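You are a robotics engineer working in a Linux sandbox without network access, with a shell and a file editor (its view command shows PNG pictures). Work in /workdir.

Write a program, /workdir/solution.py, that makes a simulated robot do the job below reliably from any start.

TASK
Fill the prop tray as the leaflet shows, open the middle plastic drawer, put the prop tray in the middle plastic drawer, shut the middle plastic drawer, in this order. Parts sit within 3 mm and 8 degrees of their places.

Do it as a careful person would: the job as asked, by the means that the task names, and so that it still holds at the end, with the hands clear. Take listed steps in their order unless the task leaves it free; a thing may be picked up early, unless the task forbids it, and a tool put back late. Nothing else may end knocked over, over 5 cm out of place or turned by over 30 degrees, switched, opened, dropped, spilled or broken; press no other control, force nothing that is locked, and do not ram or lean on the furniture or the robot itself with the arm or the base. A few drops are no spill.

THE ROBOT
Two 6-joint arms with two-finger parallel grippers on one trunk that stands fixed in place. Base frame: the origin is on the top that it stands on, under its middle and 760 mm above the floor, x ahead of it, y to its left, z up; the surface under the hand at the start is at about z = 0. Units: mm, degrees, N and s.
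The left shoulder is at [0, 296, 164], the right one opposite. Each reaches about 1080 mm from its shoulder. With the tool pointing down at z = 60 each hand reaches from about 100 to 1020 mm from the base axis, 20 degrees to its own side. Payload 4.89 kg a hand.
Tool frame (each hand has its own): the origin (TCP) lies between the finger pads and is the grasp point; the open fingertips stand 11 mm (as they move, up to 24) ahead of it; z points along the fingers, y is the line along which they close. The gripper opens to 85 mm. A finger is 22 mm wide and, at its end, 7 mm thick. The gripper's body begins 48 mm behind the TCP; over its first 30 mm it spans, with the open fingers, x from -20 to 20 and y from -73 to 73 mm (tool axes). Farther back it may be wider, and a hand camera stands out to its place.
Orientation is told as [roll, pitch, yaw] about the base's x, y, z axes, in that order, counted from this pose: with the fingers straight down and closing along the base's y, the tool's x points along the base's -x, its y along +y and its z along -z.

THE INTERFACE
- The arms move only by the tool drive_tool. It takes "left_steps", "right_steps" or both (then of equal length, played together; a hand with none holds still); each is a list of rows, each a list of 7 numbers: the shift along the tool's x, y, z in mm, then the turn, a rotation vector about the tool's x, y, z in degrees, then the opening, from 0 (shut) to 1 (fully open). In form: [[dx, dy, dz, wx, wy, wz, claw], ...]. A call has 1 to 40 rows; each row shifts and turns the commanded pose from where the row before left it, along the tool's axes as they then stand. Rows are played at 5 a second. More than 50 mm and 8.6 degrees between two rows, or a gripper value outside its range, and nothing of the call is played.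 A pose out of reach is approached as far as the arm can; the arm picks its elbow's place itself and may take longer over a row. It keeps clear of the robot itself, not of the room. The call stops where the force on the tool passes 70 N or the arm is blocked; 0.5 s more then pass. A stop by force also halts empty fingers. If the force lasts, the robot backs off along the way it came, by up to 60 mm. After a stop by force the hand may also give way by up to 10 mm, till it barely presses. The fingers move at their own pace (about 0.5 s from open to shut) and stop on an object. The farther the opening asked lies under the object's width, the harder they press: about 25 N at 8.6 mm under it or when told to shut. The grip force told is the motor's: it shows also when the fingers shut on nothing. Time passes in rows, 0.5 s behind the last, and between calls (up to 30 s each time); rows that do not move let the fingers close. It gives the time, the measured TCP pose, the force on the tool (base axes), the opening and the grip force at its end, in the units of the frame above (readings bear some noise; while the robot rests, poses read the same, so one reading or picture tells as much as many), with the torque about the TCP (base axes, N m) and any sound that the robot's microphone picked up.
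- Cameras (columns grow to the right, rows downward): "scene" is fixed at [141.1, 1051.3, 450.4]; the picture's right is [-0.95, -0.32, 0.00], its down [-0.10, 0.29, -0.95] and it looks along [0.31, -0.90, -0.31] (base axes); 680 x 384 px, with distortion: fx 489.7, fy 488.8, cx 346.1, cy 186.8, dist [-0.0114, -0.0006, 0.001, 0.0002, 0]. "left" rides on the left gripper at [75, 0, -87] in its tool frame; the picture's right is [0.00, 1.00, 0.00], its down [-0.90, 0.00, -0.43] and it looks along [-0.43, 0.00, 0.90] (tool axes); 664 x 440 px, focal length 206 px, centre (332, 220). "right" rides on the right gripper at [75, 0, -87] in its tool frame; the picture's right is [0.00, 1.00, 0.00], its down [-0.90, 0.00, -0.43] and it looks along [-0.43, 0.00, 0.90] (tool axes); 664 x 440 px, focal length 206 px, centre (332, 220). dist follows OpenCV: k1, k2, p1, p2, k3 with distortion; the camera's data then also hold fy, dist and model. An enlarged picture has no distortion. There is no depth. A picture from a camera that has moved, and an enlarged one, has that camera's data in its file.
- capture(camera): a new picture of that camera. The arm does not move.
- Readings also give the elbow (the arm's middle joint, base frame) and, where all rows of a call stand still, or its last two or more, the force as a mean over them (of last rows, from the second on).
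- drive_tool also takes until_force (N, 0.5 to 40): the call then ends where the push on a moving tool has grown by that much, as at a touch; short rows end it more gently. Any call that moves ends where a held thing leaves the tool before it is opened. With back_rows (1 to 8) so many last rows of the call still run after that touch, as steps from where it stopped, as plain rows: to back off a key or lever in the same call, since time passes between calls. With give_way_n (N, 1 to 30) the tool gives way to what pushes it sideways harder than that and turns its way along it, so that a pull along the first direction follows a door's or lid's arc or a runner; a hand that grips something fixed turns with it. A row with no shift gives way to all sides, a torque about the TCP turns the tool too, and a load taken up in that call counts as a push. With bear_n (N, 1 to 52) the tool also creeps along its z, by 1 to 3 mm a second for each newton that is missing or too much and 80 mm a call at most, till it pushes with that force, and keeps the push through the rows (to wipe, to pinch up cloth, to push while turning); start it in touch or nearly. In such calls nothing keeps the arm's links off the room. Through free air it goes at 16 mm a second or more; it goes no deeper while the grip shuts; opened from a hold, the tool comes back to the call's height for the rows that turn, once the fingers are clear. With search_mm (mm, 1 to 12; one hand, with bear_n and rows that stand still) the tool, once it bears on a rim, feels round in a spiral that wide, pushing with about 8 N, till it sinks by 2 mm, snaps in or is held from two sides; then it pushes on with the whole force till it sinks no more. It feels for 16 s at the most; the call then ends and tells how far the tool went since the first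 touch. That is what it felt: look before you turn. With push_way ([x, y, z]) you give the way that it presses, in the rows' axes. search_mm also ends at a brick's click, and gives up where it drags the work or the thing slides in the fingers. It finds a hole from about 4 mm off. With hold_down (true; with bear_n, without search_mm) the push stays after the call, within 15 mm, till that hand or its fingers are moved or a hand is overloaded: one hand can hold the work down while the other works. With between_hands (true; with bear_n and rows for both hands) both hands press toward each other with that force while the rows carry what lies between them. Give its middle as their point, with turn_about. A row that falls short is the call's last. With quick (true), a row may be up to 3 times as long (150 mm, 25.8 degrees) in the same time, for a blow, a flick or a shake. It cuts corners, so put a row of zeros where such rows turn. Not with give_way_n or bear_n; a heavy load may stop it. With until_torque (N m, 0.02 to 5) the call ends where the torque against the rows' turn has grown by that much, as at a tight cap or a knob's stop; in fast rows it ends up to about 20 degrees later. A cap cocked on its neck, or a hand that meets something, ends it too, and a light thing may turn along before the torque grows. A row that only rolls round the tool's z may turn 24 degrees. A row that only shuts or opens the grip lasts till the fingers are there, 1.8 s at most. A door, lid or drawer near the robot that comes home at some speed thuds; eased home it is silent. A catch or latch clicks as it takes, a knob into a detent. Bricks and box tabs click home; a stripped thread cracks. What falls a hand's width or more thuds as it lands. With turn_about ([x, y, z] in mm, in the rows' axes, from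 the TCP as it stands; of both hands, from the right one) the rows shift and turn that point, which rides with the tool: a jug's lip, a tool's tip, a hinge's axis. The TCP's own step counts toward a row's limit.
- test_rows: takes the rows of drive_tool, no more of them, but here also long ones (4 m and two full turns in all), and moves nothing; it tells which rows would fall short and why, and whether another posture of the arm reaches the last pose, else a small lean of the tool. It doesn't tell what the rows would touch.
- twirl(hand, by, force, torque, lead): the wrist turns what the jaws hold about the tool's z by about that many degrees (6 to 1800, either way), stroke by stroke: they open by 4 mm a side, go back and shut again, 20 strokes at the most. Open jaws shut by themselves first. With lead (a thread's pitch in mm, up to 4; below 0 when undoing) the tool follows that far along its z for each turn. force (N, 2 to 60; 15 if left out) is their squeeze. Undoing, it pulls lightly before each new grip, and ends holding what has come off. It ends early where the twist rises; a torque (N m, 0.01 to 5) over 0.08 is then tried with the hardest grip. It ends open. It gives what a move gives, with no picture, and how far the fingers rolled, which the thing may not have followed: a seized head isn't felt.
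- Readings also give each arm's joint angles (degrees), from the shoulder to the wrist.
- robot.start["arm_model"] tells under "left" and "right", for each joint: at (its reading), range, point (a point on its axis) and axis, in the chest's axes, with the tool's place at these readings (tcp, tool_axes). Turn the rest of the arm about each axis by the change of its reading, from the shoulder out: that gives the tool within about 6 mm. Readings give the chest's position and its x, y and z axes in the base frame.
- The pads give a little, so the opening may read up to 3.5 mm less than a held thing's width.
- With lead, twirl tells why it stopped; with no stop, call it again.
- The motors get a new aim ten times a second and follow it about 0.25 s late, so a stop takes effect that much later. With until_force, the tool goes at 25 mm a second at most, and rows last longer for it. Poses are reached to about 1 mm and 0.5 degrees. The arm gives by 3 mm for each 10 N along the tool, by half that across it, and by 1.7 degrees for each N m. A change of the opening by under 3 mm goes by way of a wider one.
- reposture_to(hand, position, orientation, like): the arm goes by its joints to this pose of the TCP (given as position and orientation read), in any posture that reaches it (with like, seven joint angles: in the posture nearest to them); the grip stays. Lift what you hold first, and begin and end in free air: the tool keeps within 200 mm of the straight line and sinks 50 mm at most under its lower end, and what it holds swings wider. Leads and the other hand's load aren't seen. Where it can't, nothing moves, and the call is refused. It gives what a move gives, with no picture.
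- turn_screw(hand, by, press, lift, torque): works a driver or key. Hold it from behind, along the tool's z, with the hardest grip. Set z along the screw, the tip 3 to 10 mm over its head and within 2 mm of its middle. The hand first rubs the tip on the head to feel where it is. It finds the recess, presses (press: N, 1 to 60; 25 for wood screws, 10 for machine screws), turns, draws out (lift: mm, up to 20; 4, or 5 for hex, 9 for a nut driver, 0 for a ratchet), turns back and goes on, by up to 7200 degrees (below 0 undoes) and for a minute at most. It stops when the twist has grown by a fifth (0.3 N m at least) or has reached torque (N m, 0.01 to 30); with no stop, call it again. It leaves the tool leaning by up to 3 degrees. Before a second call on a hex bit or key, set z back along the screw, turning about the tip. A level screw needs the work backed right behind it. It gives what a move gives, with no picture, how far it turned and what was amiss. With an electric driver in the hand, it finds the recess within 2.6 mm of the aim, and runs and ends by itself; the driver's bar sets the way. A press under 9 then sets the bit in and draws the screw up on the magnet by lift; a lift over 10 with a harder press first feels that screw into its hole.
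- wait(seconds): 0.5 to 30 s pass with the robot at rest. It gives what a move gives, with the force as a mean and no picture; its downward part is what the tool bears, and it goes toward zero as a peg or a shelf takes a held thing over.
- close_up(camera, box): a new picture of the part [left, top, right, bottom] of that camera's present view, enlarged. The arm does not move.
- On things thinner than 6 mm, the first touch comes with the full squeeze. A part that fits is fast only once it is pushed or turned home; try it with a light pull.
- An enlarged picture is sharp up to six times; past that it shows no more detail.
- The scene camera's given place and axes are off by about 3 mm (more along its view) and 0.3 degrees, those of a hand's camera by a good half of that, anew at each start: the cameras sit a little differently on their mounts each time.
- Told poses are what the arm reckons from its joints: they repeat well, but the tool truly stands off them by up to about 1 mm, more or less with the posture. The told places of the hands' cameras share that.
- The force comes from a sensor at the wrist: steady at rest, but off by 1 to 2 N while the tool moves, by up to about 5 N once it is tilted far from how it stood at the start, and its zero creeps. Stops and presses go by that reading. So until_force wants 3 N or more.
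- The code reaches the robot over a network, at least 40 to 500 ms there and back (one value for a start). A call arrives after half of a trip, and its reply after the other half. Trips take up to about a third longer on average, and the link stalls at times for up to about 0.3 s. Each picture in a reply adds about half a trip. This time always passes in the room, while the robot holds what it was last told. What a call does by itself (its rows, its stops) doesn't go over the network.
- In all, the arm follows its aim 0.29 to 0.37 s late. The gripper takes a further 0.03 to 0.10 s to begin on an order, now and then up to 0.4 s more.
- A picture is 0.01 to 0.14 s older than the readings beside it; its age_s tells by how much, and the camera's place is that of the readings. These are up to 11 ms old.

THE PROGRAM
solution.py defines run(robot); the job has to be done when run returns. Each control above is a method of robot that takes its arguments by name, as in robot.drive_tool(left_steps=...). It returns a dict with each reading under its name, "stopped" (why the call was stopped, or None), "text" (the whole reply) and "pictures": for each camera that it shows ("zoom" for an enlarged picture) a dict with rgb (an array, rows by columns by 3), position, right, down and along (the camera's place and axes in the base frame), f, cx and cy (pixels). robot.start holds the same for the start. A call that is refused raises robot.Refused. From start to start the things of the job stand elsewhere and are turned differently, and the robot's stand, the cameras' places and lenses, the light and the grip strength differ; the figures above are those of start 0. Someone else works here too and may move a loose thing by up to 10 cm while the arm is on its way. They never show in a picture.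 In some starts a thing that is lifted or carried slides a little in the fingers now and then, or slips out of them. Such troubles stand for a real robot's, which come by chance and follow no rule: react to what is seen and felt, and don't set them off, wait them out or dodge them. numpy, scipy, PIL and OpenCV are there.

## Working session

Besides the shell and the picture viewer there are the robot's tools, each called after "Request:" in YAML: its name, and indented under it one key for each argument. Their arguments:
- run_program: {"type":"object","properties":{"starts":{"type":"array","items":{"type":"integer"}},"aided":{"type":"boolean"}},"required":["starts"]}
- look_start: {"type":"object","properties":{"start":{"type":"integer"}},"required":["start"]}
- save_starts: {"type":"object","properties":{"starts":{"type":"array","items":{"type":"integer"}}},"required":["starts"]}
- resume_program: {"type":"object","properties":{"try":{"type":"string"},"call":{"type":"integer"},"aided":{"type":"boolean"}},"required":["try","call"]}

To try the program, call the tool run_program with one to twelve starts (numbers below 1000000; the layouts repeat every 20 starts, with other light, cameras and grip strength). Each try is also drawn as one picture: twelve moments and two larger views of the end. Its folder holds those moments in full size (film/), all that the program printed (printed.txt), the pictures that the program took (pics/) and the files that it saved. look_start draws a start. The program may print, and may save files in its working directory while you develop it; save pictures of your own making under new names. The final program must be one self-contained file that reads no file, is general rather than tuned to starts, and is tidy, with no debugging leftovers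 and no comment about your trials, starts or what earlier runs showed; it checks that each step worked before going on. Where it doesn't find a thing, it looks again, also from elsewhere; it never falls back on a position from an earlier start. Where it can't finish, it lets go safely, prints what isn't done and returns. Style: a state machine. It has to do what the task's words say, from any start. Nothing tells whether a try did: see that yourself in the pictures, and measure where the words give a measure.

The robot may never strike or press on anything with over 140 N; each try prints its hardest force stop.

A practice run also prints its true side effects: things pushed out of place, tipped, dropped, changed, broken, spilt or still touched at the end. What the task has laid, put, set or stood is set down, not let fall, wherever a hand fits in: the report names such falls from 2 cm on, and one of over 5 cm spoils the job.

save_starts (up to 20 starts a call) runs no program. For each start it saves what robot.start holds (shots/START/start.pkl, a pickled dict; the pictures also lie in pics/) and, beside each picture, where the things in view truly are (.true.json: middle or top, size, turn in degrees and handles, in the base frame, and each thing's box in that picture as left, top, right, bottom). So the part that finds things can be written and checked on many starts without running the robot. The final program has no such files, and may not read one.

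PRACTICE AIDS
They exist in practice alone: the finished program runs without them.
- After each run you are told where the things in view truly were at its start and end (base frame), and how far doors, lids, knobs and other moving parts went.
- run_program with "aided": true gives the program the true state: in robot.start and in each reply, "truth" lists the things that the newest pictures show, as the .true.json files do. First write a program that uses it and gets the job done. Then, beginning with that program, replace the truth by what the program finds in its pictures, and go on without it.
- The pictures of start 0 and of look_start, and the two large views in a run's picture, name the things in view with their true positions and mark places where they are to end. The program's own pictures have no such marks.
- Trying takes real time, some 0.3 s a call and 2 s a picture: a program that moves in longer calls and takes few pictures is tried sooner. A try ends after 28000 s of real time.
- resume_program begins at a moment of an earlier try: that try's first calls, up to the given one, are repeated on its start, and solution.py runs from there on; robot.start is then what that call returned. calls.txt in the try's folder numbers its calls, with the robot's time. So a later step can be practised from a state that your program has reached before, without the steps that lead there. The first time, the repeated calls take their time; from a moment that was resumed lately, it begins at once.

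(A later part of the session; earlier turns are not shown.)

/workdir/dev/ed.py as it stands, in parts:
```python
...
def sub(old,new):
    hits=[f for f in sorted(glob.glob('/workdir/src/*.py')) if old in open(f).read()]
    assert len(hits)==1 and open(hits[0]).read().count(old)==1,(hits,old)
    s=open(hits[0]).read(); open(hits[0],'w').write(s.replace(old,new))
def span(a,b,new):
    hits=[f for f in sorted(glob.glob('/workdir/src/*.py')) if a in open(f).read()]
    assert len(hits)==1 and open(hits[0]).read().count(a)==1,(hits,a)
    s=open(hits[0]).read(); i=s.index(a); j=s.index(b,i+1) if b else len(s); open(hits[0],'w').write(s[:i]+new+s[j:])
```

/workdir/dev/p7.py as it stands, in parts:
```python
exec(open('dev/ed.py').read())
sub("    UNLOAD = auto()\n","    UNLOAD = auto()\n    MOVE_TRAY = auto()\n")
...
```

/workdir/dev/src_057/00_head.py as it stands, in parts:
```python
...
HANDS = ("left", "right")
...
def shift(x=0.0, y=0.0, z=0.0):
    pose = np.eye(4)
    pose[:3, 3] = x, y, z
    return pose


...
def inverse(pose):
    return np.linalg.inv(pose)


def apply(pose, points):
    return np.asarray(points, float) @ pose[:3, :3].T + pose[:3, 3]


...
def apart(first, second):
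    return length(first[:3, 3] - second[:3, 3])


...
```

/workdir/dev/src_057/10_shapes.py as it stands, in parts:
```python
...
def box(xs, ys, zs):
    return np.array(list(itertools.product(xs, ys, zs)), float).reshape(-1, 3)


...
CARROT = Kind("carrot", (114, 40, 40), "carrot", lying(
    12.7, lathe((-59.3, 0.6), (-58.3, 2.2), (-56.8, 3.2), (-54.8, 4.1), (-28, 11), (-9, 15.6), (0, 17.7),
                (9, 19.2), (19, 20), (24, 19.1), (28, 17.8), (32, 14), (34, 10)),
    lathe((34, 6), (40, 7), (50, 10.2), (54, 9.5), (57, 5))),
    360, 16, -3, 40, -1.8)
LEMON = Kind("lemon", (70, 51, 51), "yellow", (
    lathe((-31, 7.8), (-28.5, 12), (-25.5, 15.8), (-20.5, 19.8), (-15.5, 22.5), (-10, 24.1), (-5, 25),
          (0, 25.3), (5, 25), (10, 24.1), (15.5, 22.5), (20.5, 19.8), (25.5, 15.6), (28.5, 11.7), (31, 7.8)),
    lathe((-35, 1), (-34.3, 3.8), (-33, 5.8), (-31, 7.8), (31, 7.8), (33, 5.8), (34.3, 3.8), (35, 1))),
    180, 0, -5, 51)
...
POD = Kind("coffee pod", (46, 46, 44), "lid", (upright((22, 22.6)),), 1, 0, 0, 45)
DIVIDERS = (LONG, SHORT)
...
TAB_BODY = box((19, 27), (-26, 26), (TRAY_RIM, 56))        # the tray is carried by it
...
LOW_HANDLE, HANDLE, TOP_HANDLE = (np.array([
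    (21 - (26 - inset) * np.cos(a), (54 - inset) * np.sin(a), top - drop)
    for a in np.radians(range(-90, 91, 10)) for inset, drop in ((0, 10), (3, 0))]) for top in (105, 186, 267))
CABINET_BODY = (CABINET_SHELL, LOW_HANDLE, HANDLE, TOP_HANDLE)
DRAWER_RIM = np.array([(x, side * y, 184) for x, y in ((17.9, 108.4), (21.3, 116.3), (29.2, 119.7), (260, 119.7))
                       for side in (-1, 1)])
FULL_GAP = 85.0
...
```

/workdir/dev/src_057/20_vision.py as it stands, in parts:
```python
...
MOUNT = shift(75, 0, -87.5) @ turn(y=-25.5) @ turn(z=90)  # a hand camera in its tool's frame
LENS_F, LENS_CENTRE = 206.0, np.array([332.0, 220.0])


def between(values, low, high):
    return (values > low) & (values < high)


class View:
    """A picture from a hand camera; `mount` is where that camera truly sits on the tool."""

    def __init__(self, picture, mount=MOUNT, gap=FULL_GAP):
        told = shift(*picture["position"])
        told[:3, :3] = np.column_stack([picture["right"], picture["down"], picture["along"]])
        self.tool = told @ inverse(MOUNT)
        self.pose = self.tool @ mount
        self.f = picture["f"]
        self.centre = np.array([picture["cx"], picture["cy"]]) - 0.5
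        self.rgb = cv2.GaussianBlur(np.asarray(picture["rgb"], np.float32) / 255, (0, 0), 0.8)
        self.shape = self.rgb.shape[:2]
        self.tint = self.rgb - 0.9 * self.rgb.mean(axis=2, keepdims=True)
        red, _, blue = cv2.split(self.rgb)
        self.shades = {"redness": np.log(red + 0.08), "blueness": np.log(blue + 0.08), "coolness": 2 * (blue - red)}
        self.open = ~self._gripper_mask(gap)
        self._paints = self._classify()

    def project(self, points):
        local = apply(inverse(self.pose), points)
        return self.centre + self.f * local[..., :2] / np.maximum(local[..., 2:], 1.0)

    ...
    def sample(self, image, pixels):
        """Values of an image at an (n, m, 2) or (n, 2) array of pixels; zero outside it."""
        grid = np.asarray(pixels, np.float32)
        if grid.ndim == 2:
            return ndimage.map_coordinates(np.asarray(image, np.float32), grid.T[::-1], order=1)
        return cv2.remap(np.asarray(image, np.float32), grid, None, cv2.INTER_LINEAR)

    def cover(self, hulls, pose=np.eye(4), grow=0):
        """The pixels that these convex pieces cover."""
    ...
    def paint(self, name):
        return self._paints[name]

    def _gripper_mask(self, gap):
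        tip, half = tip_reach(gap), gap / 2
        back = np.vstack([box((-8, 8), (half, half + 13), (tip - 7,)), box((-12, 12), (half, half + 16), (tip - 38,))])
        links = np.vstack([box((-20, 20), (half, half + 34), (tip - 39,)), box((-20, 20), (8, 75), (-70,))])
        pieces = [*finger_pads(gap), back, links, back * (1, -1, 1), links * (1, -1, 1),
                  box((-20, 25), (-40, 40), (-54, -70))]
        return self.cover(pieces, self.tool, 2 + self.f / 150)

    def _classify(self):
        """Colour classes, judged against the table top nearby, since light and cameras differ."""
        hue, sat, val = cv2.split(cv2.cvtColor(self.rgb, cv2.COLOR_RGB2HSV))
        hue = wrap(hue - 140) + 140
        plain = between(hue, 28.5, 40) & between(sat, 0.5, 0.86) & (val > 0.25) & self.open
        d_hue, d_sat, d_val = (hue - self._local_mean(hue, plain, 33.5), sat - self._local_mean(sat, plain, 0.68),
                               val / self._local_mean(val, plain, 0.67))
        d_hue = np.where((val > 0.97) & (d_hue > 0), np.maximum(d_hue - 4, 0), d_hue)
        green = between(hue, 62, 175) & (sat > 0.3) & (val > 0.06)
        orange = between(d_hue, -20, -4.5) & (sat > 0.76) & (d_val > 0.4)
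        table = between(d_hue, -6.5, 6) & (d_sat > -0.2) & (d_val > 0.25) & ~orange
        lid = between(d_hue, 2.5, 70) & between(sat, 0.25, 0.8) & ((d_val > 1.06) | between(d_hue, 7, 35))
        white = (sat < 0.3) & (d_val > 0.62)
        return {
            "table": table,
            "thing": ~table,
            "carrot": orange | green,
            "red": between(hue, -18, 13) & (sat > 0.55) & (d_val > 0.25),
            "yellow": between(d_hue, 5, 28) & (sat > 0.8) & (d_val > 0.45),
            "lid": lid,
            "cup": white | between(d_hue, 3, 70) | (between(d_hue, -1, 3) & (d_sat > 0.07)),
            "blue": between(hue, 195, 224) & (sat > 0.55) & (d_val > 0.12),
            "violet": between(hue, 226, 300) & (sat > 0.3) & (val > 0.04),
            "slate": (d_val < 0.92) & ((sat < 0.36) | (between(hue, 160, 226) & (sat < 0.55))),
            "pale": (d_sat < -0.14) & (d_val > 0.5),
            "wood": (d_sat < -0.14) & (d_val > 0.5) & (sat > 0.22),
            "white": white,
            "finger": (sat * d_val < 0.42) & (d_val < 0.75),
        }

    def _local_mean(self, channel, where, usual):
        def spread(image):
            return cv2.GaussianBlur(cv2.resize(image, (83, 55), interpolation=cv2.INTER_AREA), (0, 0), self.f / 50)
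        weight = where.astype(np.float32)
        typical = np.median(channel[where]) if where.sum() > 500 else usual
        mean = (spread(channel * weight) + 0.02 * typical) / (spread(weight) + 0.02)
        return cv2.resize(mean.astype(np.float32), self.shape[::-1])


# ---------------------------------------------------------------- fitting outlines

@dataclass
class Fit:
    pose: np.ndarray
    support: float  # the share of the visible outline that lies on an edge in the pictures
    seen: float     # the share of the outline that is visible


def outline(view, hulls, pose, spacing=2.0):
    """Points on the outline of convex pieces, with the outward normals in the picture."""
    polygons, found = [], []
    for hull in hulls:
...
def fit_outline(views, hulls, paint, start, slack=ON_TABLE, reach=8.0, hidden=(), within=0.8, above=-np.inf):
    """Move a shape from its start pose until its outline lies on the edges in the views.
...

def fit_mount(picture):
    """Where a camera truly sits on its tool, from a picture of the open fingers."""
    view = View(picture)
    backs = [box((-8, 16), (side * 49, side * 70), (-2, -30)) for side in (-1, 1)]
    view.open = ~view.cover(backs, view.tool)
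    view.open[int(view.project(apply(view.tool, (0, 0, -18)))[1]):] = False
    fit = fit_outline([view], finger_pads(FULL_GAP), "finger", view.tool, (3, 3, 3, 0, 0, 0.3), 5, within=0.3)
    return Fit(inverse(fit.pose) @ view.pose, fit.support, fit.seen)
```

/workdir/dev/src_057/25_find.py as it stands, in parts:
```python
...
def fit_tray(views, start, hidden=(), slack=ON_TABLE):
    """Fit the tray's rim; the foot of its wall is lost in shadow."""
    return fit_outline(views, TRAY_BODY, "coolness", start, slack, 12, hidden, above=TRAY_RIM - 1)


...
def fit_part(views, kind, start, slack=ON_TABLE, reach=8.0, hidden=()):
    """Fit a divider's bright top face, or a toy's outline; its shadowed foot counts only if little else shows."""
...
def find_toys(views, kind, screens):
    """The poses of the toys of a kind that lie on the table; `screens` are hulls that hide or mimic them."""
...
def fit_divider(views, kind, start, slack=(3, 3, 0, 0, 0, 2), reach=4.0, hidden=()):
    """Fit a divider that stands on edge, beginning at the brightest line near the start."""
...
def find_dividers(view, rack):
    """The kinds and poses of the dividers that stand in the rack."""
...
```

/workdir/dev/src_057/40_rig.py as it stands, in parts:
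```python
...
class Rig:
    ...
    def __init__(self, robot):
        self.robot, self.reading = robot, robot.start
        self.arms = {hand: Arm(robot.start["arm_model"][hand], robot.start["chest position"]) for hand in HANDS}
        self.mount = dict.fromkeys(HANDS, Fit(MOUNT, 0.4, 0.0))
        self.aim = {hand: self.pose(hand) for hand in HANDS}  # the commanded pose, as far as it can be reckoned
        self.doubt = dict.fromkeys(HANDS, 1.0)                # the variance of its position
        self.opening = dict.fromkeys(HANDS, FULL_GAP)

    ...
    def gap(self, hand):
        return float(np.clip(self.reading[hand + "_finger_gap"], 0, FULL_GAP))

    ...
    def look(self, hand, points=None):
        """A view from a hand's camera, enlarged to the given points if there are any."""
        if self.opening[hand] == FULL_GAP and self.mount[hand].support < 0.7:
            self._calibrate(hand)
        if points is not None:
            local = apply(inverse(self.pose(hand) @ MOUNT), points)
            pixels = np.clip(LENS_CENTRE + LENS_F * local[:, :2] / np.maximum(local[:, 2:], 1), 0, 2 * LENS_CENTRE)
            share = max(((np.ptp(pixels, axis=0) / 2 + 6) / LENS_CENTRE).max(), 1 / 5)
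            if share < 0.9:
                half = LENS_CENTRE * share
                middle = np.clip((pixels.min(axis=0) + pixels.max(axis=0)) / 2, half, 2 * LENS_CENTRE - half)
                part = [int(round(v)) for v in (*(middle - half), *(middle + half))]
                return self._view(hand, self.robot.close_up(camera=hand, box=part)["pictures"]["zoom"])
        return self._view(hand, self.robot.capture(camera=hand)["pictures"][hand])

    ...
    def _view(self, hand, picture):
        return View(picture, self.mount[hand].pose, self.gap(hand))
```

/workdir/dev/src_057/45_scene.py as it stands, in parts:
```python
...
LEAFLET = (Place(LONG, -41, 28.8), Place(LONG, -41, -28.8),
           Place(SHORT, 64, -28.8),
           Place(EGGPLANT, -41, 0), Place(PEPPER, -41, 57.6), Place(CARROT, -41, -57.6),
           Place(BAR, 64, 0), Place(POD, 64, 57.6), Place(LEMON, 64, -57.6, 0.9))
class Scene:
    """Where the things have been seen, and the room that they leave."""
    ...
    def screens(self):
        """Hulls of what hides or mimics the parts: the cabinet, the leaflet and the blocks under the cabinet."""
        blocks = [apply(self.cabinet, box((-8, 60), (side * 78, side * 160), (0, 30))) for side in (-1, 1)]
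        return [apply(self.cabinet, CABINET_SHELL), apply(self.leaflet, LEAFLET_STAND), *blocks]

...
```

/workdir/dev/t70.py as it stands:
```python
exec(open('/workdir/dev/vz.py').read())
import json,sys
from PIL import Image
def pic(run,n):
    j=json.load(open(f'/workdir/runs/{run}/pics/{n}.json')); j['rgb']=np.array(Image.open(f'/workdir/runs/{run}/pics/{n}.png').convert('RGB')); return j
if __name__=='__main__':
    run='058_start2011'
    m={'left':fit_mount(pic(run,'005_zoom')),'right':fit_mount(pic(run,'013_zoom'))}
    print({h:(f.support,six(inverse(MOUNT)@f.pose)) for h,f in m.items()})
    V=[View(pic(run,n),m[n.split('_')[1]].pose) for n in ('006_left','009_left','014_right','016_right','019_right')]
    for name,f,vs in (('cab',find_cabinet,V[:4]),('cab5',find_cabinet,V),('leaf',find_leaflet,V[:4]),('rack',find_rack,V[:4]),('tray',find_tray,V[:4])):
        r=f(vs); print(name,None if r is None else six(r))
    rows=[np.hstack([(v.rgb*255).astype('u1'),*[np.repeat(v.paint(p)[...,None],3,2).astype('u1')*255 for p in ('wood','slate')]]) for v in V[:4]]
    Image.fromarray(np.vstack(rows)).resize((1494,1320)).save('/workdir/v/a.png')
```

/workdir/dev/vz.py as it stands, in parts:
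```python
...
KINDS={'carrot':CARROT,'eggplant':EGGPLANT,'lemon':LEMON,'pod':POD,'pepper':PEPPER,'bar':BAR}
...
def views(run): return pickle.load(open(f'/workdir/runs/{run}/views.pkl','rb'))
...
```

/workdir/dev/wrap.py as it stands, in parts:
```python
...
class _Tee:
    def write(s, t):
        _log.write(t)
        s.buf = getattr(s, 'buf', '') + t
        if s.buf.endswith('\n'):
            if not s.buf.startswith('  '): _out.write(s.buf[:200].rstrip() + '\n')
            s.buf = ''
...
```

```bash
cd /workdir && cat dev/ed.py; python3 - <<'EOF'
exec(open('dev/ed.py').read())
import re
def rep(f,a,b):
    s=open(f).read(); assert s.count(a)==1,(a,s.count(a)); open(f,'w').write(s.replace(a,b))
f='src/20_vision.py'
rep(f,'''LENS_F, LENS_CENTRE = 206.0, np.array([332.0, 220.0])
''','''LENS_F, LENS_CENTRE = 206.0, np.array([332.0, 220.0])
TABLE_COLOUR = np.array([1.445, 1.0, 0.465])  # red, green and blue of the table top, without a colour cast
''')
rep(f,'''    """A picture from a hand camera; `mount` is where that camera truly sits on the tool."""

    def __init__(self, picture, mount=MOUNT, gap=FULL_GAP):''','''    """A picture from a hand camera; `mount` is where it truly sits on the tool, `gains` undo its colour cast."""

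    def __init__(self, picture, mount=MOUNT, gap=FULL_GAP, gains=(1, 1, 1)):''')
rep(f,'''        self.rgb = cv2.GaussianBlur(np.asarray(picture["rgb"], np.float32) / 255, (0, 0), 0.8)
''','''        raw = cv2.GaussianBlur(np.asarray(picture["rgb"], np.float32) / 255, (0, 0), 0.8)
        self.rgb, self.burnt = raw * np.float32(gains), raw.max(axis=2) > 0.97
''')
rep(f,"np.where((val > 0.97) & (d_hue > 0)","np.where(self.burnt & (d_hue > 0)")
rep(f,'''        return cv2.resize(mean.astype(np.float32), self.shape[::-1])

''','''        return cv2.resize(mean.astype(np.float32), self.shape[::-1])


def white_balance(picture):
    """The gains that give the table top its true colour.  Its blue counts less, since its sheen alters that."""
    gains = np.ones(3)
    for _ in range(2):
        view = View(picture, gains=gains)
        hue, sat, val = cv2.split(cv2.cvtColor(view.rgb, cv2.COLOR_RGB2HSV))
        table = view.rgb[between(hue, 15, 65) & (sat > 0.4) & (val > 0.2) & view.open & ~view.burnt] / gains
        if len(table) > 5000:
            gains = (TABLE_COLOUR / np.median(table / table[:, 1:2], axis=0)) ** (1, 1, 0.75)
    return gains

''')
rep(f,'''def fit_mount(picture):
    """Where a camera truly sits on its tool, from a picture of the open fingers."""
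    view = View(picture)''','''def fit_mount(picture, gains=(1, 1, 1)):
    """Where a camera truly sits on its tool, from a picture of the open fingers."""
    view = View(picture, gains=gains)''')
f='src/40_rig.py'
rep(f,'''        self.mount = dict.fromkeys(HANDS, Fit(MOUNT, 0.4, 0.0))
''','''        self.mount = dict.fromkeys(HANDS, Fit(MOUNT, 0.4, 0.0))
        self.gains = {hand: white_balance(robot.start["pictures"][hand]) for hand in HANDS}
''')
rep(f,'''["pictures"]["zoom"])
        print("   mount"''','''["pictures"]["zoom"], self.gains[hand])
        print("   mount"''')
rep(f,"View(picture, self.mount[hand].pose, self.gap(hand))","View(picture, self.mount[hand].pose, self.gap(hand), self.gains[hand])")
EOF
grep -n "rgb\|shades" src/*.py | grep -v "^src/20"; ls runs/*/views.pkl | tail -32 | tr '\n' ' '; cat src/45_scene.py; cat dev/fake.py
```

```text
import glob
def sub(old,new):
    hits=[f for f in sorted(glob.glob('/workdir/src/*.py')) if old in open(f).read()]
    assert len(hits)==1 and open(hits[0]).read().count(old)==1,(hits,old)
    s=open(hits[0]).read(); open(hits[0],'w').write(s.replace(old,new))
def span(a,b,new):
    hits=[f for f in sorted(glob.glob('/workdir/src/*.py')) if a in open(f).read()]
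    assert len(hits)==1 and open(hits[0]).read().count(a)==1,(hits,a)
    s=open(hits[0]).read(); i=s.index(a); j=s.index(b,i+1) if b else len(s); open(hits[0],'w').write(s[:i]+new+s[j:])
src/25_find.py:79:            total += np.median(view.sample(view.shades["blueness"], pixels), axis=1).std()
src/25_find.py:163:    profile = sum(np.median(view.sample(view.shades["blueness"], view.project(lines.reshape(15, -1, 3))), axis=0)
runs/046_start77/views.pkl runs/047_start69/views.pkl runs/047_start71/views.pkl runs/047_start75/views.pkl runs/047_start76/views.pkl runs/047_start77/views.pkl runs/048_start60/views.pkl runs/048_start61/views.pkl runs/048_start62/views.pkl runs/048_start67/views.pkl runs/048_start70/views.pkl runs/048_start72/views.pkl runs/049_start60/views.pkl runs/049_start67/views.pkl runs/049_start72/views.pkl runs/050_start72/views.pkl runs/051_start72/views.pkl runs/052_start44/views.pkl runs/053_start78/views.pkl runs/053_start79/views.pkl runs/053_start80/views.pkl runs/053_start81/views.pkl runs/053_start82/views.pkl runs/053_start83/views.pkl runs/054_start102/views.pkl runs/054_start82/views.pkl runs/054_start84/views.pkl runs/054_start85/views.pkl runs/054_start86/views.pkl runs/054_start87/views.pkl runs/055_start86/views.pkl runs/056_start84/views.pkl # ---------------------------------------------------------------- what is known of the table

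@dataclass(frozen=True, eq=False)
class Place:
    """Where the leaflet has a part, in the tray's frame."""
    kind: Kind
    x: float
    y: float
    offset: float = 0.0  # a part that can roll only one way is aimed so far the other way

    @property
    def pose(self):
        return shift(self.x, self.y, TRAY_FLOOR + self.kind.size[2] / 2)


LEAFLET = (Place(LONG, -41, 28.8), Place(LONG, -41, -28.8),
           Place(SHORT, 64, -28.8),
           Place(EGGPLANT, -41, 0), Place(PEPPER, -41, 57.6), Place(CARROT, -41, -57.6),
           Place(BAR, 64, 0), Place(POD, 64, 57.6), Place(LEMON, 64, -57.6, 0.9))


class Scene:
    """Where the things have been seen, and the room that they leave."""

    def __init__(self):
        self.views = []   # of the whole table
        self.cabinet = self.leaflet = self.rack = self.tray = None
        self.drawer_out = 0.0
        self.stock = {}   # kind: poses of the loose parts
        self.spares = []  # poses of the doubles that are left alone
        self.filled = {}  # place: how the part lies in it

    def furniture(self):
        """The tall obstacles, by name."""
        solids = {name: Solid(points) for name, points in CAMERA_POSTS.items()}
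        if self.leaflet is not None:
            solids["leaflet"] = Solid(LEAFLET_STAND, self.leaflet)
        if self.cabinet is not None:
            drawer = self.cabinet @ shift(-self.drawer_out)
            solids.update(cabinet=Solid(CABINET_SHELL, self.cabinet), handle=Solid(HANDLE, drawer),
                          low_handle=Solid(LOW_HANDLE, self.cabinet), top_handle=Solid(TOP_HANDLE, self.cabinet))
            if self.drawer_out > 5:
                solids["drawer"] = Solid(np.vstack([DRAWER_RIM, DRAWER_RIM - 66 * UP]), drawer)
        return solids

    def pulled_out(self, drawer):
        """How far a drawer in this pose is open."""
        return max(0.0, -(inverse(self.cabinet) @ drawer)[0, 3])

    def move_rack(self, pose):
        for kind in DIVIDERS:
            self.stock[kind] = [pose @ inverse(self.rack) @ divider for divider in self.stock.get(kind, [])]
        self.rack = pose

    def unfilled(self):
        return [place for place in LEAFLET if place not in self.filled]

    def settled_parts(self):
        """The kinds and hulls of the parts in the tray and in the rack."""
        parts = [(place.kind, self.tray @ place.pose @ miss) for place, miss in self.filled.items()]
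        parts += [(kind, pose) for kind in DIVIDERS for pose in self.stock.get(kind, [])]
        return [(kind, apply(pose, kind.body)) for kind, pose in parts]

    def fittings(self):
        """The low obstacles whose shape is known: the tray and the rack, with what is in them."""
        return [Solid(*RACK_BODY, self.rack @ shift(z=-2)), *(Solid(hull) for _, hull in self.settled_parts()),
                *(Solid(wall, self.tray) for wall in (*TRAY_WALLS, TAB_BODY))]

    def in_the_way(self, kind, pose, kinds=BULKY, reach=25.0):
        """The place of a part of these kinds that leaves the fingers no room at a part in this pose, or None."""
        middle = apply(pose, box(np.linspace(-0.3, 0.3, 5) * kind.size[0], (0,), (0,)))
        room = {place: Solid(place.kind.body, self.tray @ place.pose).distances(middle).min()
                for place in self.filled if place.kind in kinds}
        return min((place for place in room if room[place] < reach + kind.width / 2), key=room.get, default=None)

    def screens(self):
        """Hulls of what hides or mimics the parts: the cabinet, the leaflet and the blocks under the cabinet."""
        blocks = [apply(self.cabinet, box((-8, 60), (side * 78, side * 160), (0, 30))) for side in (-1, 1)]
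        return [apply(self.cabinet, CABINET_SHELL), apply(self.leaflet, LEAFLET_STAND), *blocks]

    def under_cabinet(self, points):
        x, y, _ = apply(inverse(self.cabinet), points).T
        return bool(np.any((x > 22) & (np.abs(y) < 90)))

    def crowding(self, points, taken):
        """How many of these points may meet unknown things; `taken` is the hull of the part that is wanted."""
        free = points[:, 2] > CLUTTER_TOP
        free |= lies_over(self.rack, points, 84, 78) | lies_over(self.tray, points, 124, 106)
        known = [(taken, -np.inf), (apply(self.rack, box((-72, 72), (-66, 66), (0, 33))), 35),
                 (apply(self.tray, box((-109, 109), (-91, 91), (0, 40))), 57)]
        for view in self.views:
            pixels = view.project(points)
            free |= view.sample(view.paint("table") & view.open, pixels) > 0.5
            for hull, top in known:
                polygon = cv2.convexHull(view.project(hull).astype(np.float32))
                free |= (points[:, 2] > top) & [cv2.pointPolygonTest(polygon, tuple(at), False) > 0 for at in pixels]
        return int(np.sum(~free))

    def free_spots(self, radius, near, taken):
        """Points with bare table all round them, the nearest first, and none by the points that are `taken`."""
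        votes = np.zeros(GRID.shape[:2])
        for view in self.views:
            steepness = view.pose[2, 3] / np.linalg.norm(GRID - view.pose[:3, 3], axis=2)
            votes += steepness ** 6 * view.sample(view.open * (view.paint("table") - 0.7), view.project(GRID + 5 * UP))
        votes[lies_over(self.tray, GRID, 110, 92)] = 0
        for point in taken:
            votes[lies_over(shift(*point), GRID, 50, 50)] = 0
        space = ndimage.distance_transform_edt(votes > 0.01) * CELL
        return sorted(GRID[::3, ::3][space[::3, ::3] > radius], key=lambda spot: length(spot - near))


exec(open('/workdir/dev/opt.py').read())
class Fake:
    Refused=RuntimeError
    def __init__(s,n): s.start=pickle.load(open(f'/workdir/shots/{n%20}/start.pkl','rb'))
_LEAF={}
def leaflet_of(n):
    import os
    if not _LEAF and os.path.exists('/workdir/dev/leaf.pkl'): _LEAF.update(pickle.load(open('/workdir/dev/leaf.pkl','rb')))
    if n not in _LEAF:
        for f in sorted(_g.glob('/workdir/runs/*/views.pkl'))[::-1]:
            if int(f.split('start')[1].split('/')[0])%20==n:
                L=[p['leaflet'] for p in pickle.load(open(f,'rb')).values() if p.get('leaflet') is not None and p['leaflet'][0,3]<1500]
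                if L: _LEAF[n]=L[0]; pickle.dump(_LEAF,open('/workdir/dev/leaf.pkl','wb')); break
    return _LEAF.get(n,flat(2000,0,0))
def fakejob(n):
    j=Job(Fake(n)); T=shot_truth(n); j.scene.cabinet=cabpose(T); j.scene.leaflet=leaflet_of(n); j.scene.tray=in_tray(T)[0]
    j.rig.pose=lambda hand:REST[hand]
    return j,T
```

```bash
cd /workdir && cat > dev/t72.py <<'EOF'
exec(open('/workdir/dev/t70.py').read().split("if __name__")[0])
import builtins,io,contextlib,time
rng=np.random.default_rng(0)
def spoil(p,g=(1,1,1),blur=0,noise=0,gamma=1):
    a=np.asarray(p['rgb'],np.float32)
    if blur: a=cv2.GaussianBlur(a,(0,0),blur)
    a=255*(a/255)**gamma*np.float32(g)+rng.normal(0,noise+1e-9,a.shape)
    return dict(p,rgb=np.clip(np.round(a),0,255).astype('u1'))
def level(p):
    v=View(p); h,s,val=cv2.split(cv2.cvtColor(v.rgb,cv2.COLOR_RGB2HSV)); return np.median(val[between(h,20,52)&(s>0.4)&(val>0.25)&v.open])
def percept(run,wb=True,to=None,**kw):
    V=views(run); S={h:pic(run,'000_'+h) for h in HANDS}
    K={h:dict(kw,g=np.array(kw.get('g',(1,1,1)))*(to/level(S[h]) if to else 1)) for h in HANDS}
    G={h:white_balance(spoil(S[h],**K[h])) if wb else np.ones(3) for h in HANDS}
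    mk=lambda p:View(spoil(p,**K[p['hand']]),p['mount'],min(max(p['gap'],0),85),G[p['hand']])
    who=lambda w:[p for p in V.values() if p['who'].endswith(w)]
    R={}
    for h in HANDS:
        p=[p for p in who('_calibrate') if p['hand']==h][0]; f=fit_mount(spoil(p,**K[h]),G[h]); R['mount'+h[0]]=(f.pose,f.support,0.5)
    vs=[mk(p) for p in who('survey')[:4]]; sc=Scene(); last=who('inspect/locate_tray'); q=last[0]; sc.cabinet,sc.leaflet=q['cabinet'],q['leaflet']
    for n,f in (('cab',find_cabinet),('leaf',find_leaflet),('rack',find_rack),('tray',find_tray)): R[n]=(f(vs),1,0)
    scr=[*sc.screens(), apply(q['tray'], box((-106, 106), (-88, 88), (0, 45)))]
    for n,k in KINDS.items():
        for i,pose in enumerate(sorted(find_toys(vs,k,scr),key=lambda p:p[1,3])): R[f'{n}{i}']=(pose,1,0)
    p=who('survey')[4]; R['ndiv']=(shift(100*len(find_dividers(mk(p),p['rack']))),1,0)
    for tag,p in (('T',[p for p in last if p['tray'][2,3]<50][-1]),('D',last[-1])):
        v=mk(p); tall=[apply(p['tray']@pl.pose,1.1*pl.kind.points) for pl in LEAFLET if pl.kind.size[2]>35]
        f=fit_tray([v],p['tray'],[*tall,apply(p['cabinet'],TOP_HANDLE)]); R[tag+'tray']=(f.pose,f.support,0.55)
        for i,pl in enumerate(LEAFLET):
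            t=f.pose@pl.pose
            g=fit_divider([v],pl.kind,t,slack=(0.5,3,0,0,0,2)) if pl.kind in DIVIDERS else fit_part([v],pl.kind,t,reach=12,hidden=[apply(f.pose,TAB_BODY),apply(p['cabinet'],TOP_HANDLE)])
            R[tag+pl.kind.name.split()[-1][:4]+str(i)]=(inverse(t)@g.pose,g.support,0.45)
    p=who('open_drawer/locate_cabinet/look_down_front')[0]; f=fit_outline([mk(p)],CABINET_BODY,'white',p['cabinet'],reach=25); R['Tcab']=(f.pose,f.support,0.45)
    p=who('locate_drawer')[0]; f=fit_outline([mk(p)],(DRAWER_RIM,HANDLE),'pale',p['cabinet']@shift(-204),reach=20,hidden=[apply(p['cabinet'],box((-25,330),(-135,135),(0,287)))]); R['drawer']=(f.pose,f.support,0.5)
    p=who('handle_out')[-1]; v=mk(p); outs=np.arange(-10,40,.25); lines=apply(p['cabinet'],box(HANDLE[:,0].min()-outs,(-4,0,4),(176,))).reshape(-1,3,3)
    R['Thandle']=(shift(outs[(np.median(v.sample(v.paint('pale'),v.project(lines)),axis=1)>.5).argmin()]),1,0)
    return R
def diff(A,B):
    o=[]
    for k in {**A,**B}:
        if k not in B or B[k][0] is None: o.append(k+' MISSING')
        elif k not in A or A[k][0] is None: o.append(k+' EXTRA')
        else:
            d=apart(A[k][0],B[k][0])
            if B[k][1]<B[k][2]+0.05: o.append(f'{k} SUP{B[k][1]:.2f}')
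            elif d>(0.6 if k[0] in 'TDm' else 4): o.append(f'{k} {d:.1f}')
    return ', '.join(o)
E=np.exp
CASES={'nowb':dict(wb=False),'cool':dict(g=E([-.25,0,.15])),'warm':dict(g=E([.2,0,-.25]),to=.68),'green':dict(g=E([-.2,0,-.2])),'magenta':dict(g=E([.2,0,.2]),to=.68),
 'dark':dict(to=.42),'bright':dict(to=.97),'burnt':dict(to=1.1),'blur':dict(blur=1.0),'noise':dict(noise=5),'darknoise':dict(to=.5,noise=4)}
if __name__=='__main__':
    for run in sys.argv[2:]:
        A=percept(run)
        for n in (CASES if sys.argv[1]=='all' else sys.argv[1].split(',')): print(run,n,':',diff(A,percept(run,**CASES[n])),flush=True)
EOF
export OMP_NUM_THREADS=1 OPENBLAS_NUM_THREADS=1; (timeout 560 python3 dev/t72.py all 053_start78 053_start80 > /tmp/a.txt 2>&1 &  timeout 560 python3 dev/t72.py all 053_start79 053_start81 > /tmp/b.txt 2>&1; wait); cat /tmp/a.txt /tmp/b.txt
```

```text
053_start78 nowb : 
053_start78 cool : 
053_start78 warm : 
053_start78 green : 
053_start78 magenta : 
053_start78 dark : 
053_start78 bright : carrot0 513.2, carrot1 MISSING
053_start78 burnt : carrot1 MISSING, Dpod7 0.9
053_start78 blur : Dpod7 0.9
053_start78 noise : 
053_start78 darknoise : 
053_start80 nowb : Dpod7 0.8
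053_start80 cool : 
053_start80 warm : 
053_start80 green : 
053_start80 magenta : 
053_start80 dark : 
053_start80 bright : 
053_start80 burnt : rack MISSING, carrot0 704.6, carrot1 MISSING
053_start80 blur : 
053_start80 noise : 
053_start80 darknoise : 
053_start79 nowb : 
053_start79 cool : 
053_start79 warm : 
053_start79 green : 
053_start79 magenta : 
053_start79 dark : 
053_start79 bright : carrot0 MISSING, carrot1 MISSING
053_start79 burnt : carrot0 MISSING, carrot1 MISSING
053_start79 blur : Dpod7 0.7
053_start79 noise : 
053_start79 darknoise : 
053_start81 nowb : Dpod7 1.1
053_start81 cool : lemon1 4.4
053_start81 warm : 
053_start81 green : 
053_start81 magenta : lemon1 5.3
053_start81 dark : 
053_start81 bright : carrot0 MISSING, carrot1 MISSING, lemon1 5.3, Dpod7 1.2
053_start81 burnt : rack MISSING, carrot0 MISSING, carrot1 MISSING, pod1 454.5, pod2 MISSING, drawer SUP0.29
053_start81 blur : lemon1 4.5
053_start81 noise : lemon1 5.5
053_start81 darknoise : 
```

```bash
cd /workdir && cat > dev/t73.py <<'EOF'
exec(open('/workdir/dev/t72.py').read().split("if __name__")[0].replace('.read().split("','.read().split("') if False else open('/workdir/dev/t72.py').read().rsplit("if __name__",1)[0])
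rows=[]
for run,to in (('053_start79',.97),('053_start81',1.1)):
    V=views(run); S={h:pic(run,'000_'+h) for h in HANDS}
    for p in [p for p in V.values() if p['who'].endswith('survey')][:3:2]:
        h=p['hand']; k=dict(g=np.ones(3)*to/level(S[h])); G=white_balance(spoil(S[h],**k)); v=View(spoil(p,**k),p['mount'],85,G); print(G,white_balance(S[h]))
        rows.append(np.hstack([(np.clip(v.rgb,0,1)*255).astype('u1'),*[np.repeat(v.paint(q)[...,None],3,2).astype('u1')*255 for q in ('carrot','wood')]])[:330])
Image.fromarray(np.vstack(rows)).resize((1494,990)).save('/workdir/v/a.png')
EOF
python3 dev/t73.py
```

```text
[0.99 1.   1.05] [1.   1.   1.01]
[1.03 1.   1.01] [1.04 1.   0.93]
[0.99 1.   1.  ] [0.99 1.   0.98]
[0.86 1.   1.19] [0.88 1.   1.02]
```

View /workdir/v/a.png

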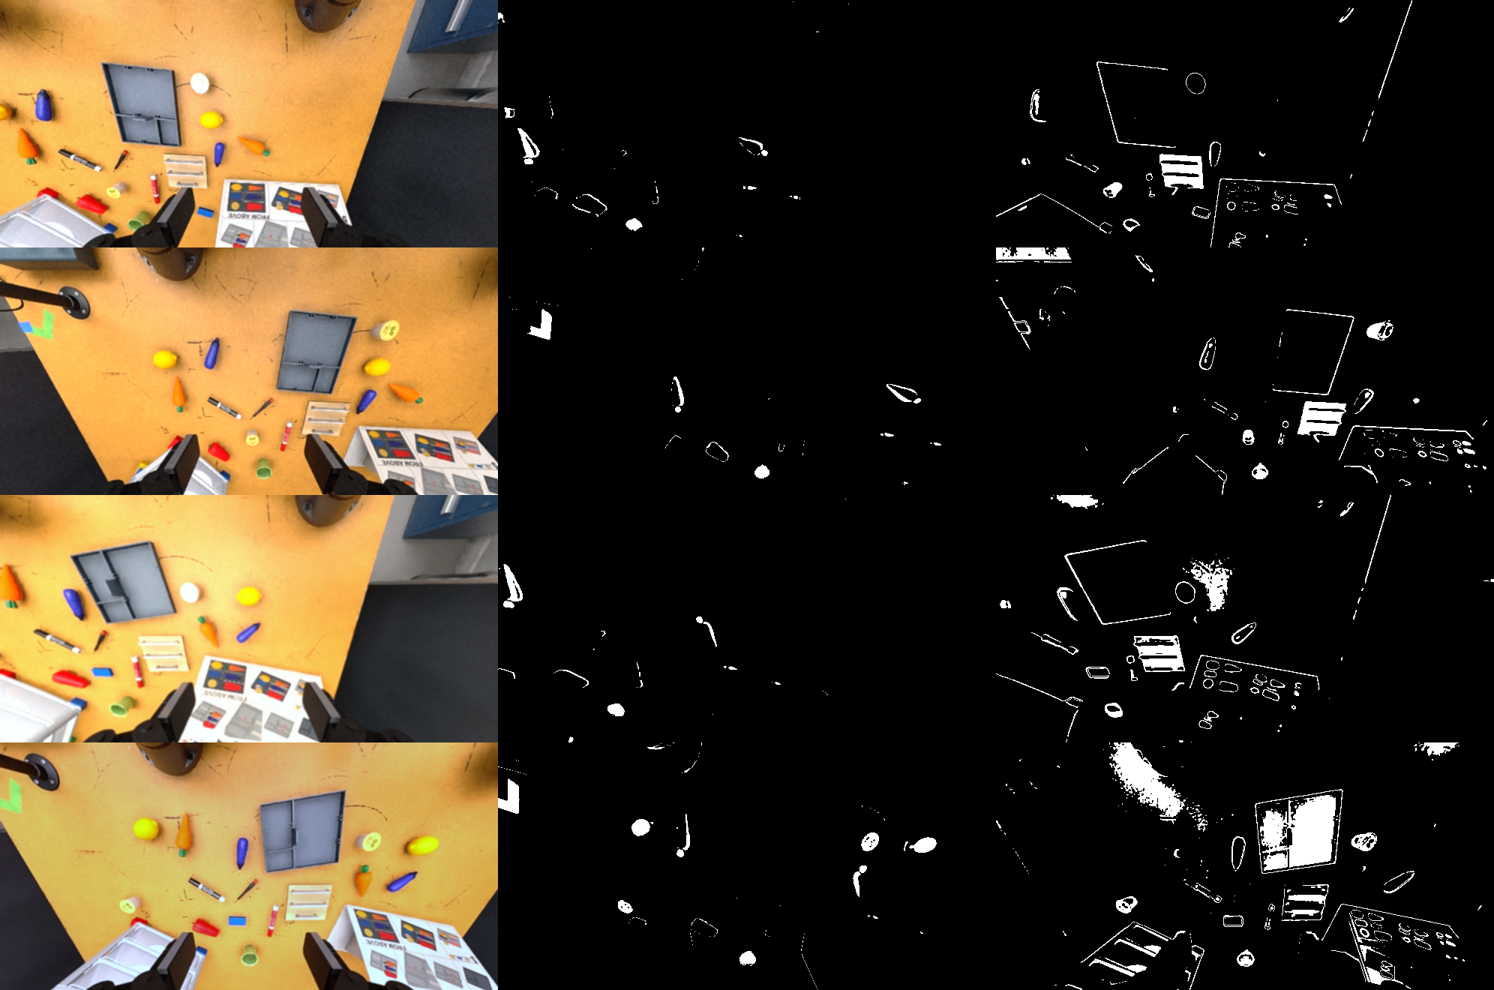

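```bash
cd /workdir && python3 - <<'EOF'
exec(open('dev/ed.py').read())
sub('''        self.rgb, self.burnt = raw * np.float32(gains), raw.max(axis=2) > 0.97
        self.shape = self.rgb.shape[:2]
''','''        self.rgb, self.burnt, self.shape = raw * np.float32(gains), raw[..., 0] > 0.97, raw.shape[:2]
        self.open = ~self._gripper_mask(gap)
        self._restore_red()
''')
sub('''        self.open = ~self._gripper_mask(gap)
        self._paints''','''        self._paints''')
sub('''    def _classify(self):''','''    def _restore_red(self):
        """Where red is burnt out, take it as high as the green and the blue of the table top nearby imply."""
        red, green, blue = cv2.split(self.rgb)
        plain = between(blue, 0.33 * green, 0.62 * green) & (red > green) & self.open
        implied = self._local_mean(blue + 1.83 * (green - blue), plain, 0.67)
        self.rgb[..., 0] = np.where(self.burnt, np.maximum(red, implied), red)

    def _classify(self):''')
span('''        table = view.rgb[between(hue, 15, 65)''','''    return gains''','''        table = between(hue, 15, 65) & (sat > 0.4) & (val > 0.2) & view.open
        if np.sum(table & ~view.burnt) > 2000:
            red, green, blue = (view.rgb[table] / gains).T
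            gains = (TABLE_COLOUR / (np.median((red / green)[~view.burnt[table]]), 1, np.median(blue / green)))
            gains[2] **= 0.75
''')
sub("gains = (TABLE_COLOUR / (np.median((red / green)[~view.burnt[table]]), 1, np.median(blue / green)))","gains = TABLE_COLOUR / (np.median((red / green)[~view.burnt[table]]), 1, np.median(blue / green))")
EOF
export OMP_NUM_THREADS=1 OPENBLAS_NUM_THREADS=1; (timeout 560 python3 dev/t72.py bright,burnt,cool 053_start78 053_start80 053_start83 054_start102 > /tmp/a.txt 2>&1 &  timeout 560 python3 dev/t72.py bright,burnt,cool 053_start79 053_start81 054_start85 054_start87 > /tmp/b.txt 2>&1; wait); cat /tmp/a.txt /tmp/b.txt; python3 dev/t73.py
```

```text
053_start78 bright : 
053_start78 burnt : carrot1 MISSING, Dpod7 0.9
053_start78 cool : 
053_start80 bright : Dpod7 0.8
053_start80 burnt : Dpod7 0.8
053_start80 cool : 
053_start83 bright : Dpod7 1.4
053_start83 burnt : carrot1 MISSING, Dpod7 1.5
053_start83 cool : Dpod7 1.4
054_start102 bright : carrot2 MISSING, Dpod7 1.4
054_start102 burnt : carrot2 MISSING, Dpod7 1.6
054_start102 cool : 
053_start79 bright : carrot0 MISSING, carrot1 MISSING
053_start79 burnt : carrot0 MISSING, carrot1 MISSING, Dpod7 0.9
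053_start79 cool : 
053_start81 bright : carrot0 MISSING, carrot1 MISSING, Dpod7 1.2
053_start81 burnt : carrot0 MISSING, carrot1 MISSING, lemon0 4.3, pod1 40.1, pod2 452.4, Dpod7 1.4, pod3 EXTRA
053_start81 cool : lemon1 4.4
054_start85 bright : carrot0 MISSING, carrot1 MISSING, Dpod7 1.3
054_start85 burnt : carrot0 MISSING, carrot1 MISSING, Dpod7 1.6
054_start85 cool : 
054_start87 bright : carrot0 856.4, carrot1 MISSING
054_start87 burnt : carrot0 MISSING, carrot1 MISSING, lemon0 13.8, pod1 547.5, Dpod7 0.8, pod2 EXTRA
054_start87 cool : 
[0.99 1.   1.01] [1.   1.   1.01]
[1.03 1.   0.93] [1.04 1.   0.93]
[0.99 1.   0.98] [0.99 1.   0.98]
[0.86 1.   1.02] [0.88 1.   1.02]
```

View /workdir/v/a.png

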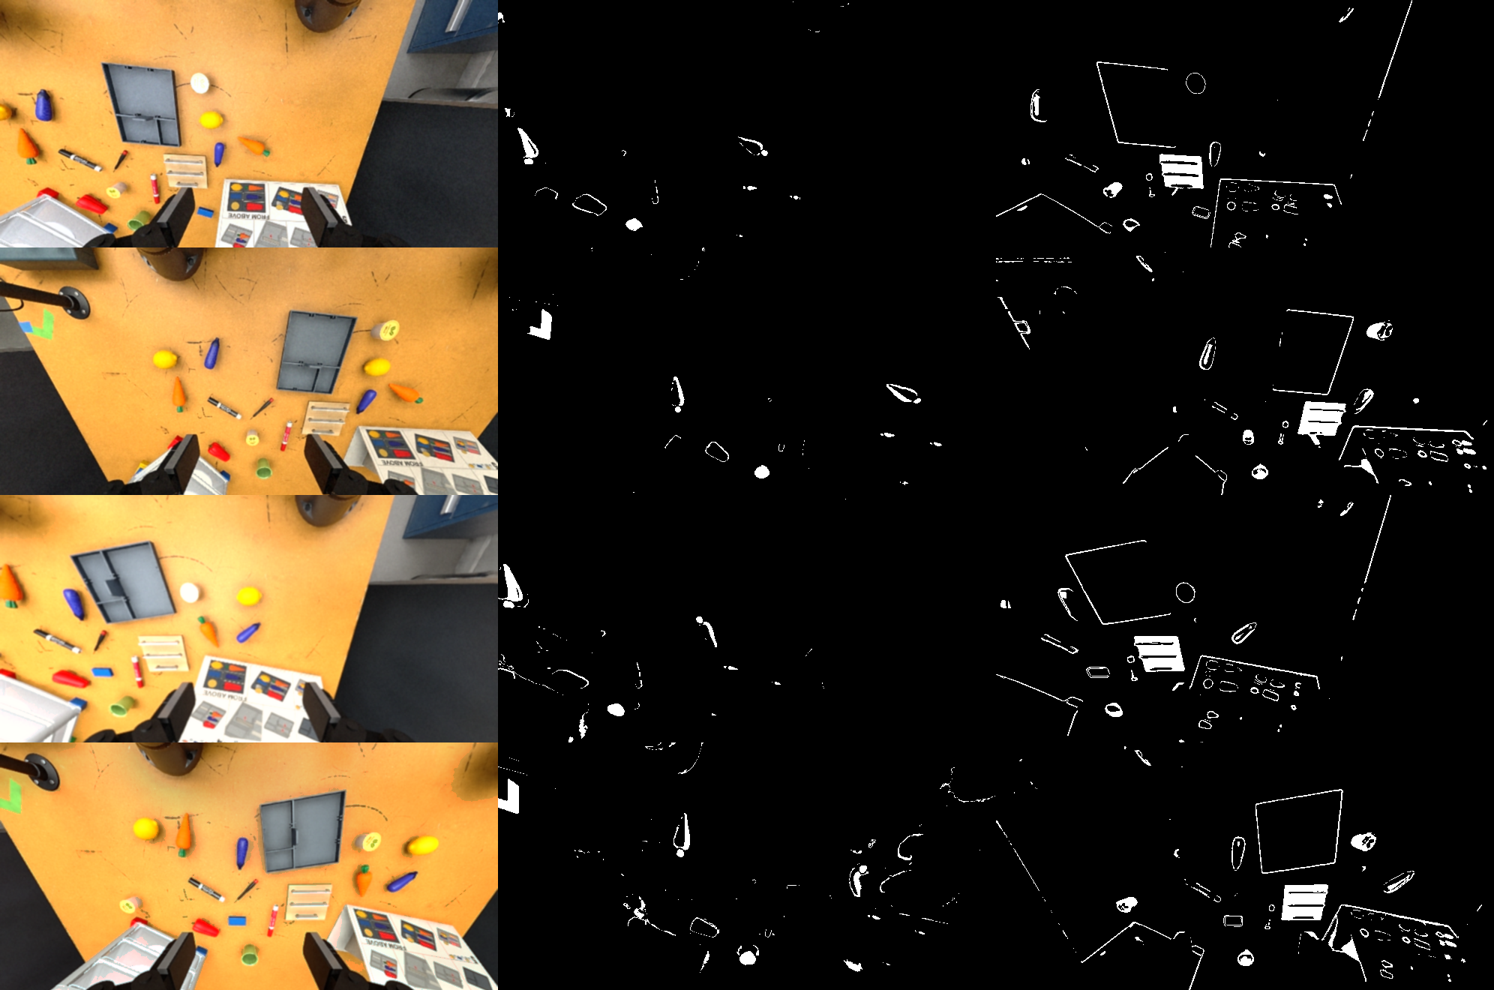

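```bash
cd /workdir && cat > dev/t74.py <<'EOF'
exec(open('/workdir/dev/t72.py').read().rsplit("if __name__",1)[0])
out={'carrot':[],'lemon':[],'pod':[],'table':[]}
for run in ('053_start79','053_start81','054_start85','054_start87','053_start78'):
    V=views(run); G={h:white_balance(pic(run,'000_'+h)) for h in HANDS}
    ps=[p for p in V.values() if p['who'].endswith('survey')]; st=[p for p in V.values() if p['stock']][1]['stock']
    for p in ps[:4]:
        v=View(p,p['mount'],85,G[p['hand']]); r,g,b=cv2.split(v.rgb); pl=between(b,.33*g,.62*g)&(r>g)&v.open
        R,Gm,B=(v._local_mean(c,pl,.5) for c in (r,g,b)); F=np.stack([r/R,g/Gm,b/B,b/(g+1e-6)],-1)
        for n,k in (('carrot',CARROT),('lemon',LEMON),('pod',POD)):
            for pose in st[k.name]:
                m=ndimage.binary_erosion(v.cover(k.hulls[:1],pose))&v.open&(r>0.9*R)&~v.burnt; out[n].append(F[m])
        out['table'].append(F[ndimage.binary_erosion(v.paint('table'),iterations=2)&v.open&(r>.9*R)][::50])
for n,o in out.items(): print(n,'r g b b/g\n',np.percentile(np.vstack(o),[1,10,50,90,99],axis=0).T)
EOF
python3 dev/t74.py
```

```text
carrot r g b b/g
 [[0.91 0.99 1.2  1.35 1.41]
 [0.48 0.59 0.75 0.85 0.9 ]
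 [0.   0.02 0.08 0.28 0.57]
 [0.   0.01 0.05 0.18 0.35]]
lemon r g b b/g
 [[0.91 0.97 1.18 1.32 1.39]
 [0.87 0.98 1.25 1.42 1.49]
 [0.   0.01 0.03 0.32 3.35]
 [0.   0.   0.01 0.13 0.97]]
pod r g b b/g
 [[0.92 1.02 1.21 1.29 1.32]
 [0.95 1.24 1.41 1.52 1.71]
 [0.91 1.12 1.45 1.7  2.33]
 [0.35 0.41 0.47 0.56 0.79]]
table r g b b/g
 [[0.91 0.97 1.02 1.06 1.14]
 [0.91 0.96 1.02 1.07 1.15]
 [0.82 0.93 1.02 1.1  1.23]
 [0.36 0.4  0.47 0.56 0.61]]
```

```bash
cd /workdir && python3 - <<'EOF'
exec(open('dev/ed.py').read())
sub('''        self.rgb[..., 0] = np.where(self.burnt''','''        implied[(green < 0.64 * implied) & (blue < 0.33 * green)] *= 1.22  # a deep orange holds more of it
        self.rgb[..., 0] = np.where(self.burnt''')
EOF
sed -i 's/elif d>(0.6 if/elif d>(1.7 if k=="Dpod7" else 0.6 if/' dev/t72.py
export OMP_NUM_THREADS=1 OPENBLAS_NUM_THREADS=1; (timeout 560 python3 dev/t72.py bright,burnt 053_start78 053_start80 053_start83 054_start102 > /tmp/a.txt 2>&1 &  timeout 560 python3 dev/t72.py bright,burnt 053_start79 053_start81 054_start85 054_start87 > /tmp/b.txt 2>&1; wait); cat /tmp/a.txt /tmp/b.txt
```

```text
053_start78 bright : 
053_start78 burnt : 
053_start80 bright : 
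053_start80 burnt : 
053_start83 bright : 
053_start83 burnt : 
054_start102 bright : carrot0 6.6
054_start102 burnt : carrot0 544.6, carrot1 435.8, carrot2 562.0, carrot3 EXTRA
053_start79 bright : 
053_start79 burnt : 
053_start81 bright : 
053_start81 burnt : lemon0 4.5, pod1 40.1, pod2 452.4, pod3 EXTRA
054_start85 bright : 
054_start85 burnt : Dpod7 1.8
054_start87 bright : 
054_start87 burnt : lemon0 13.7
```

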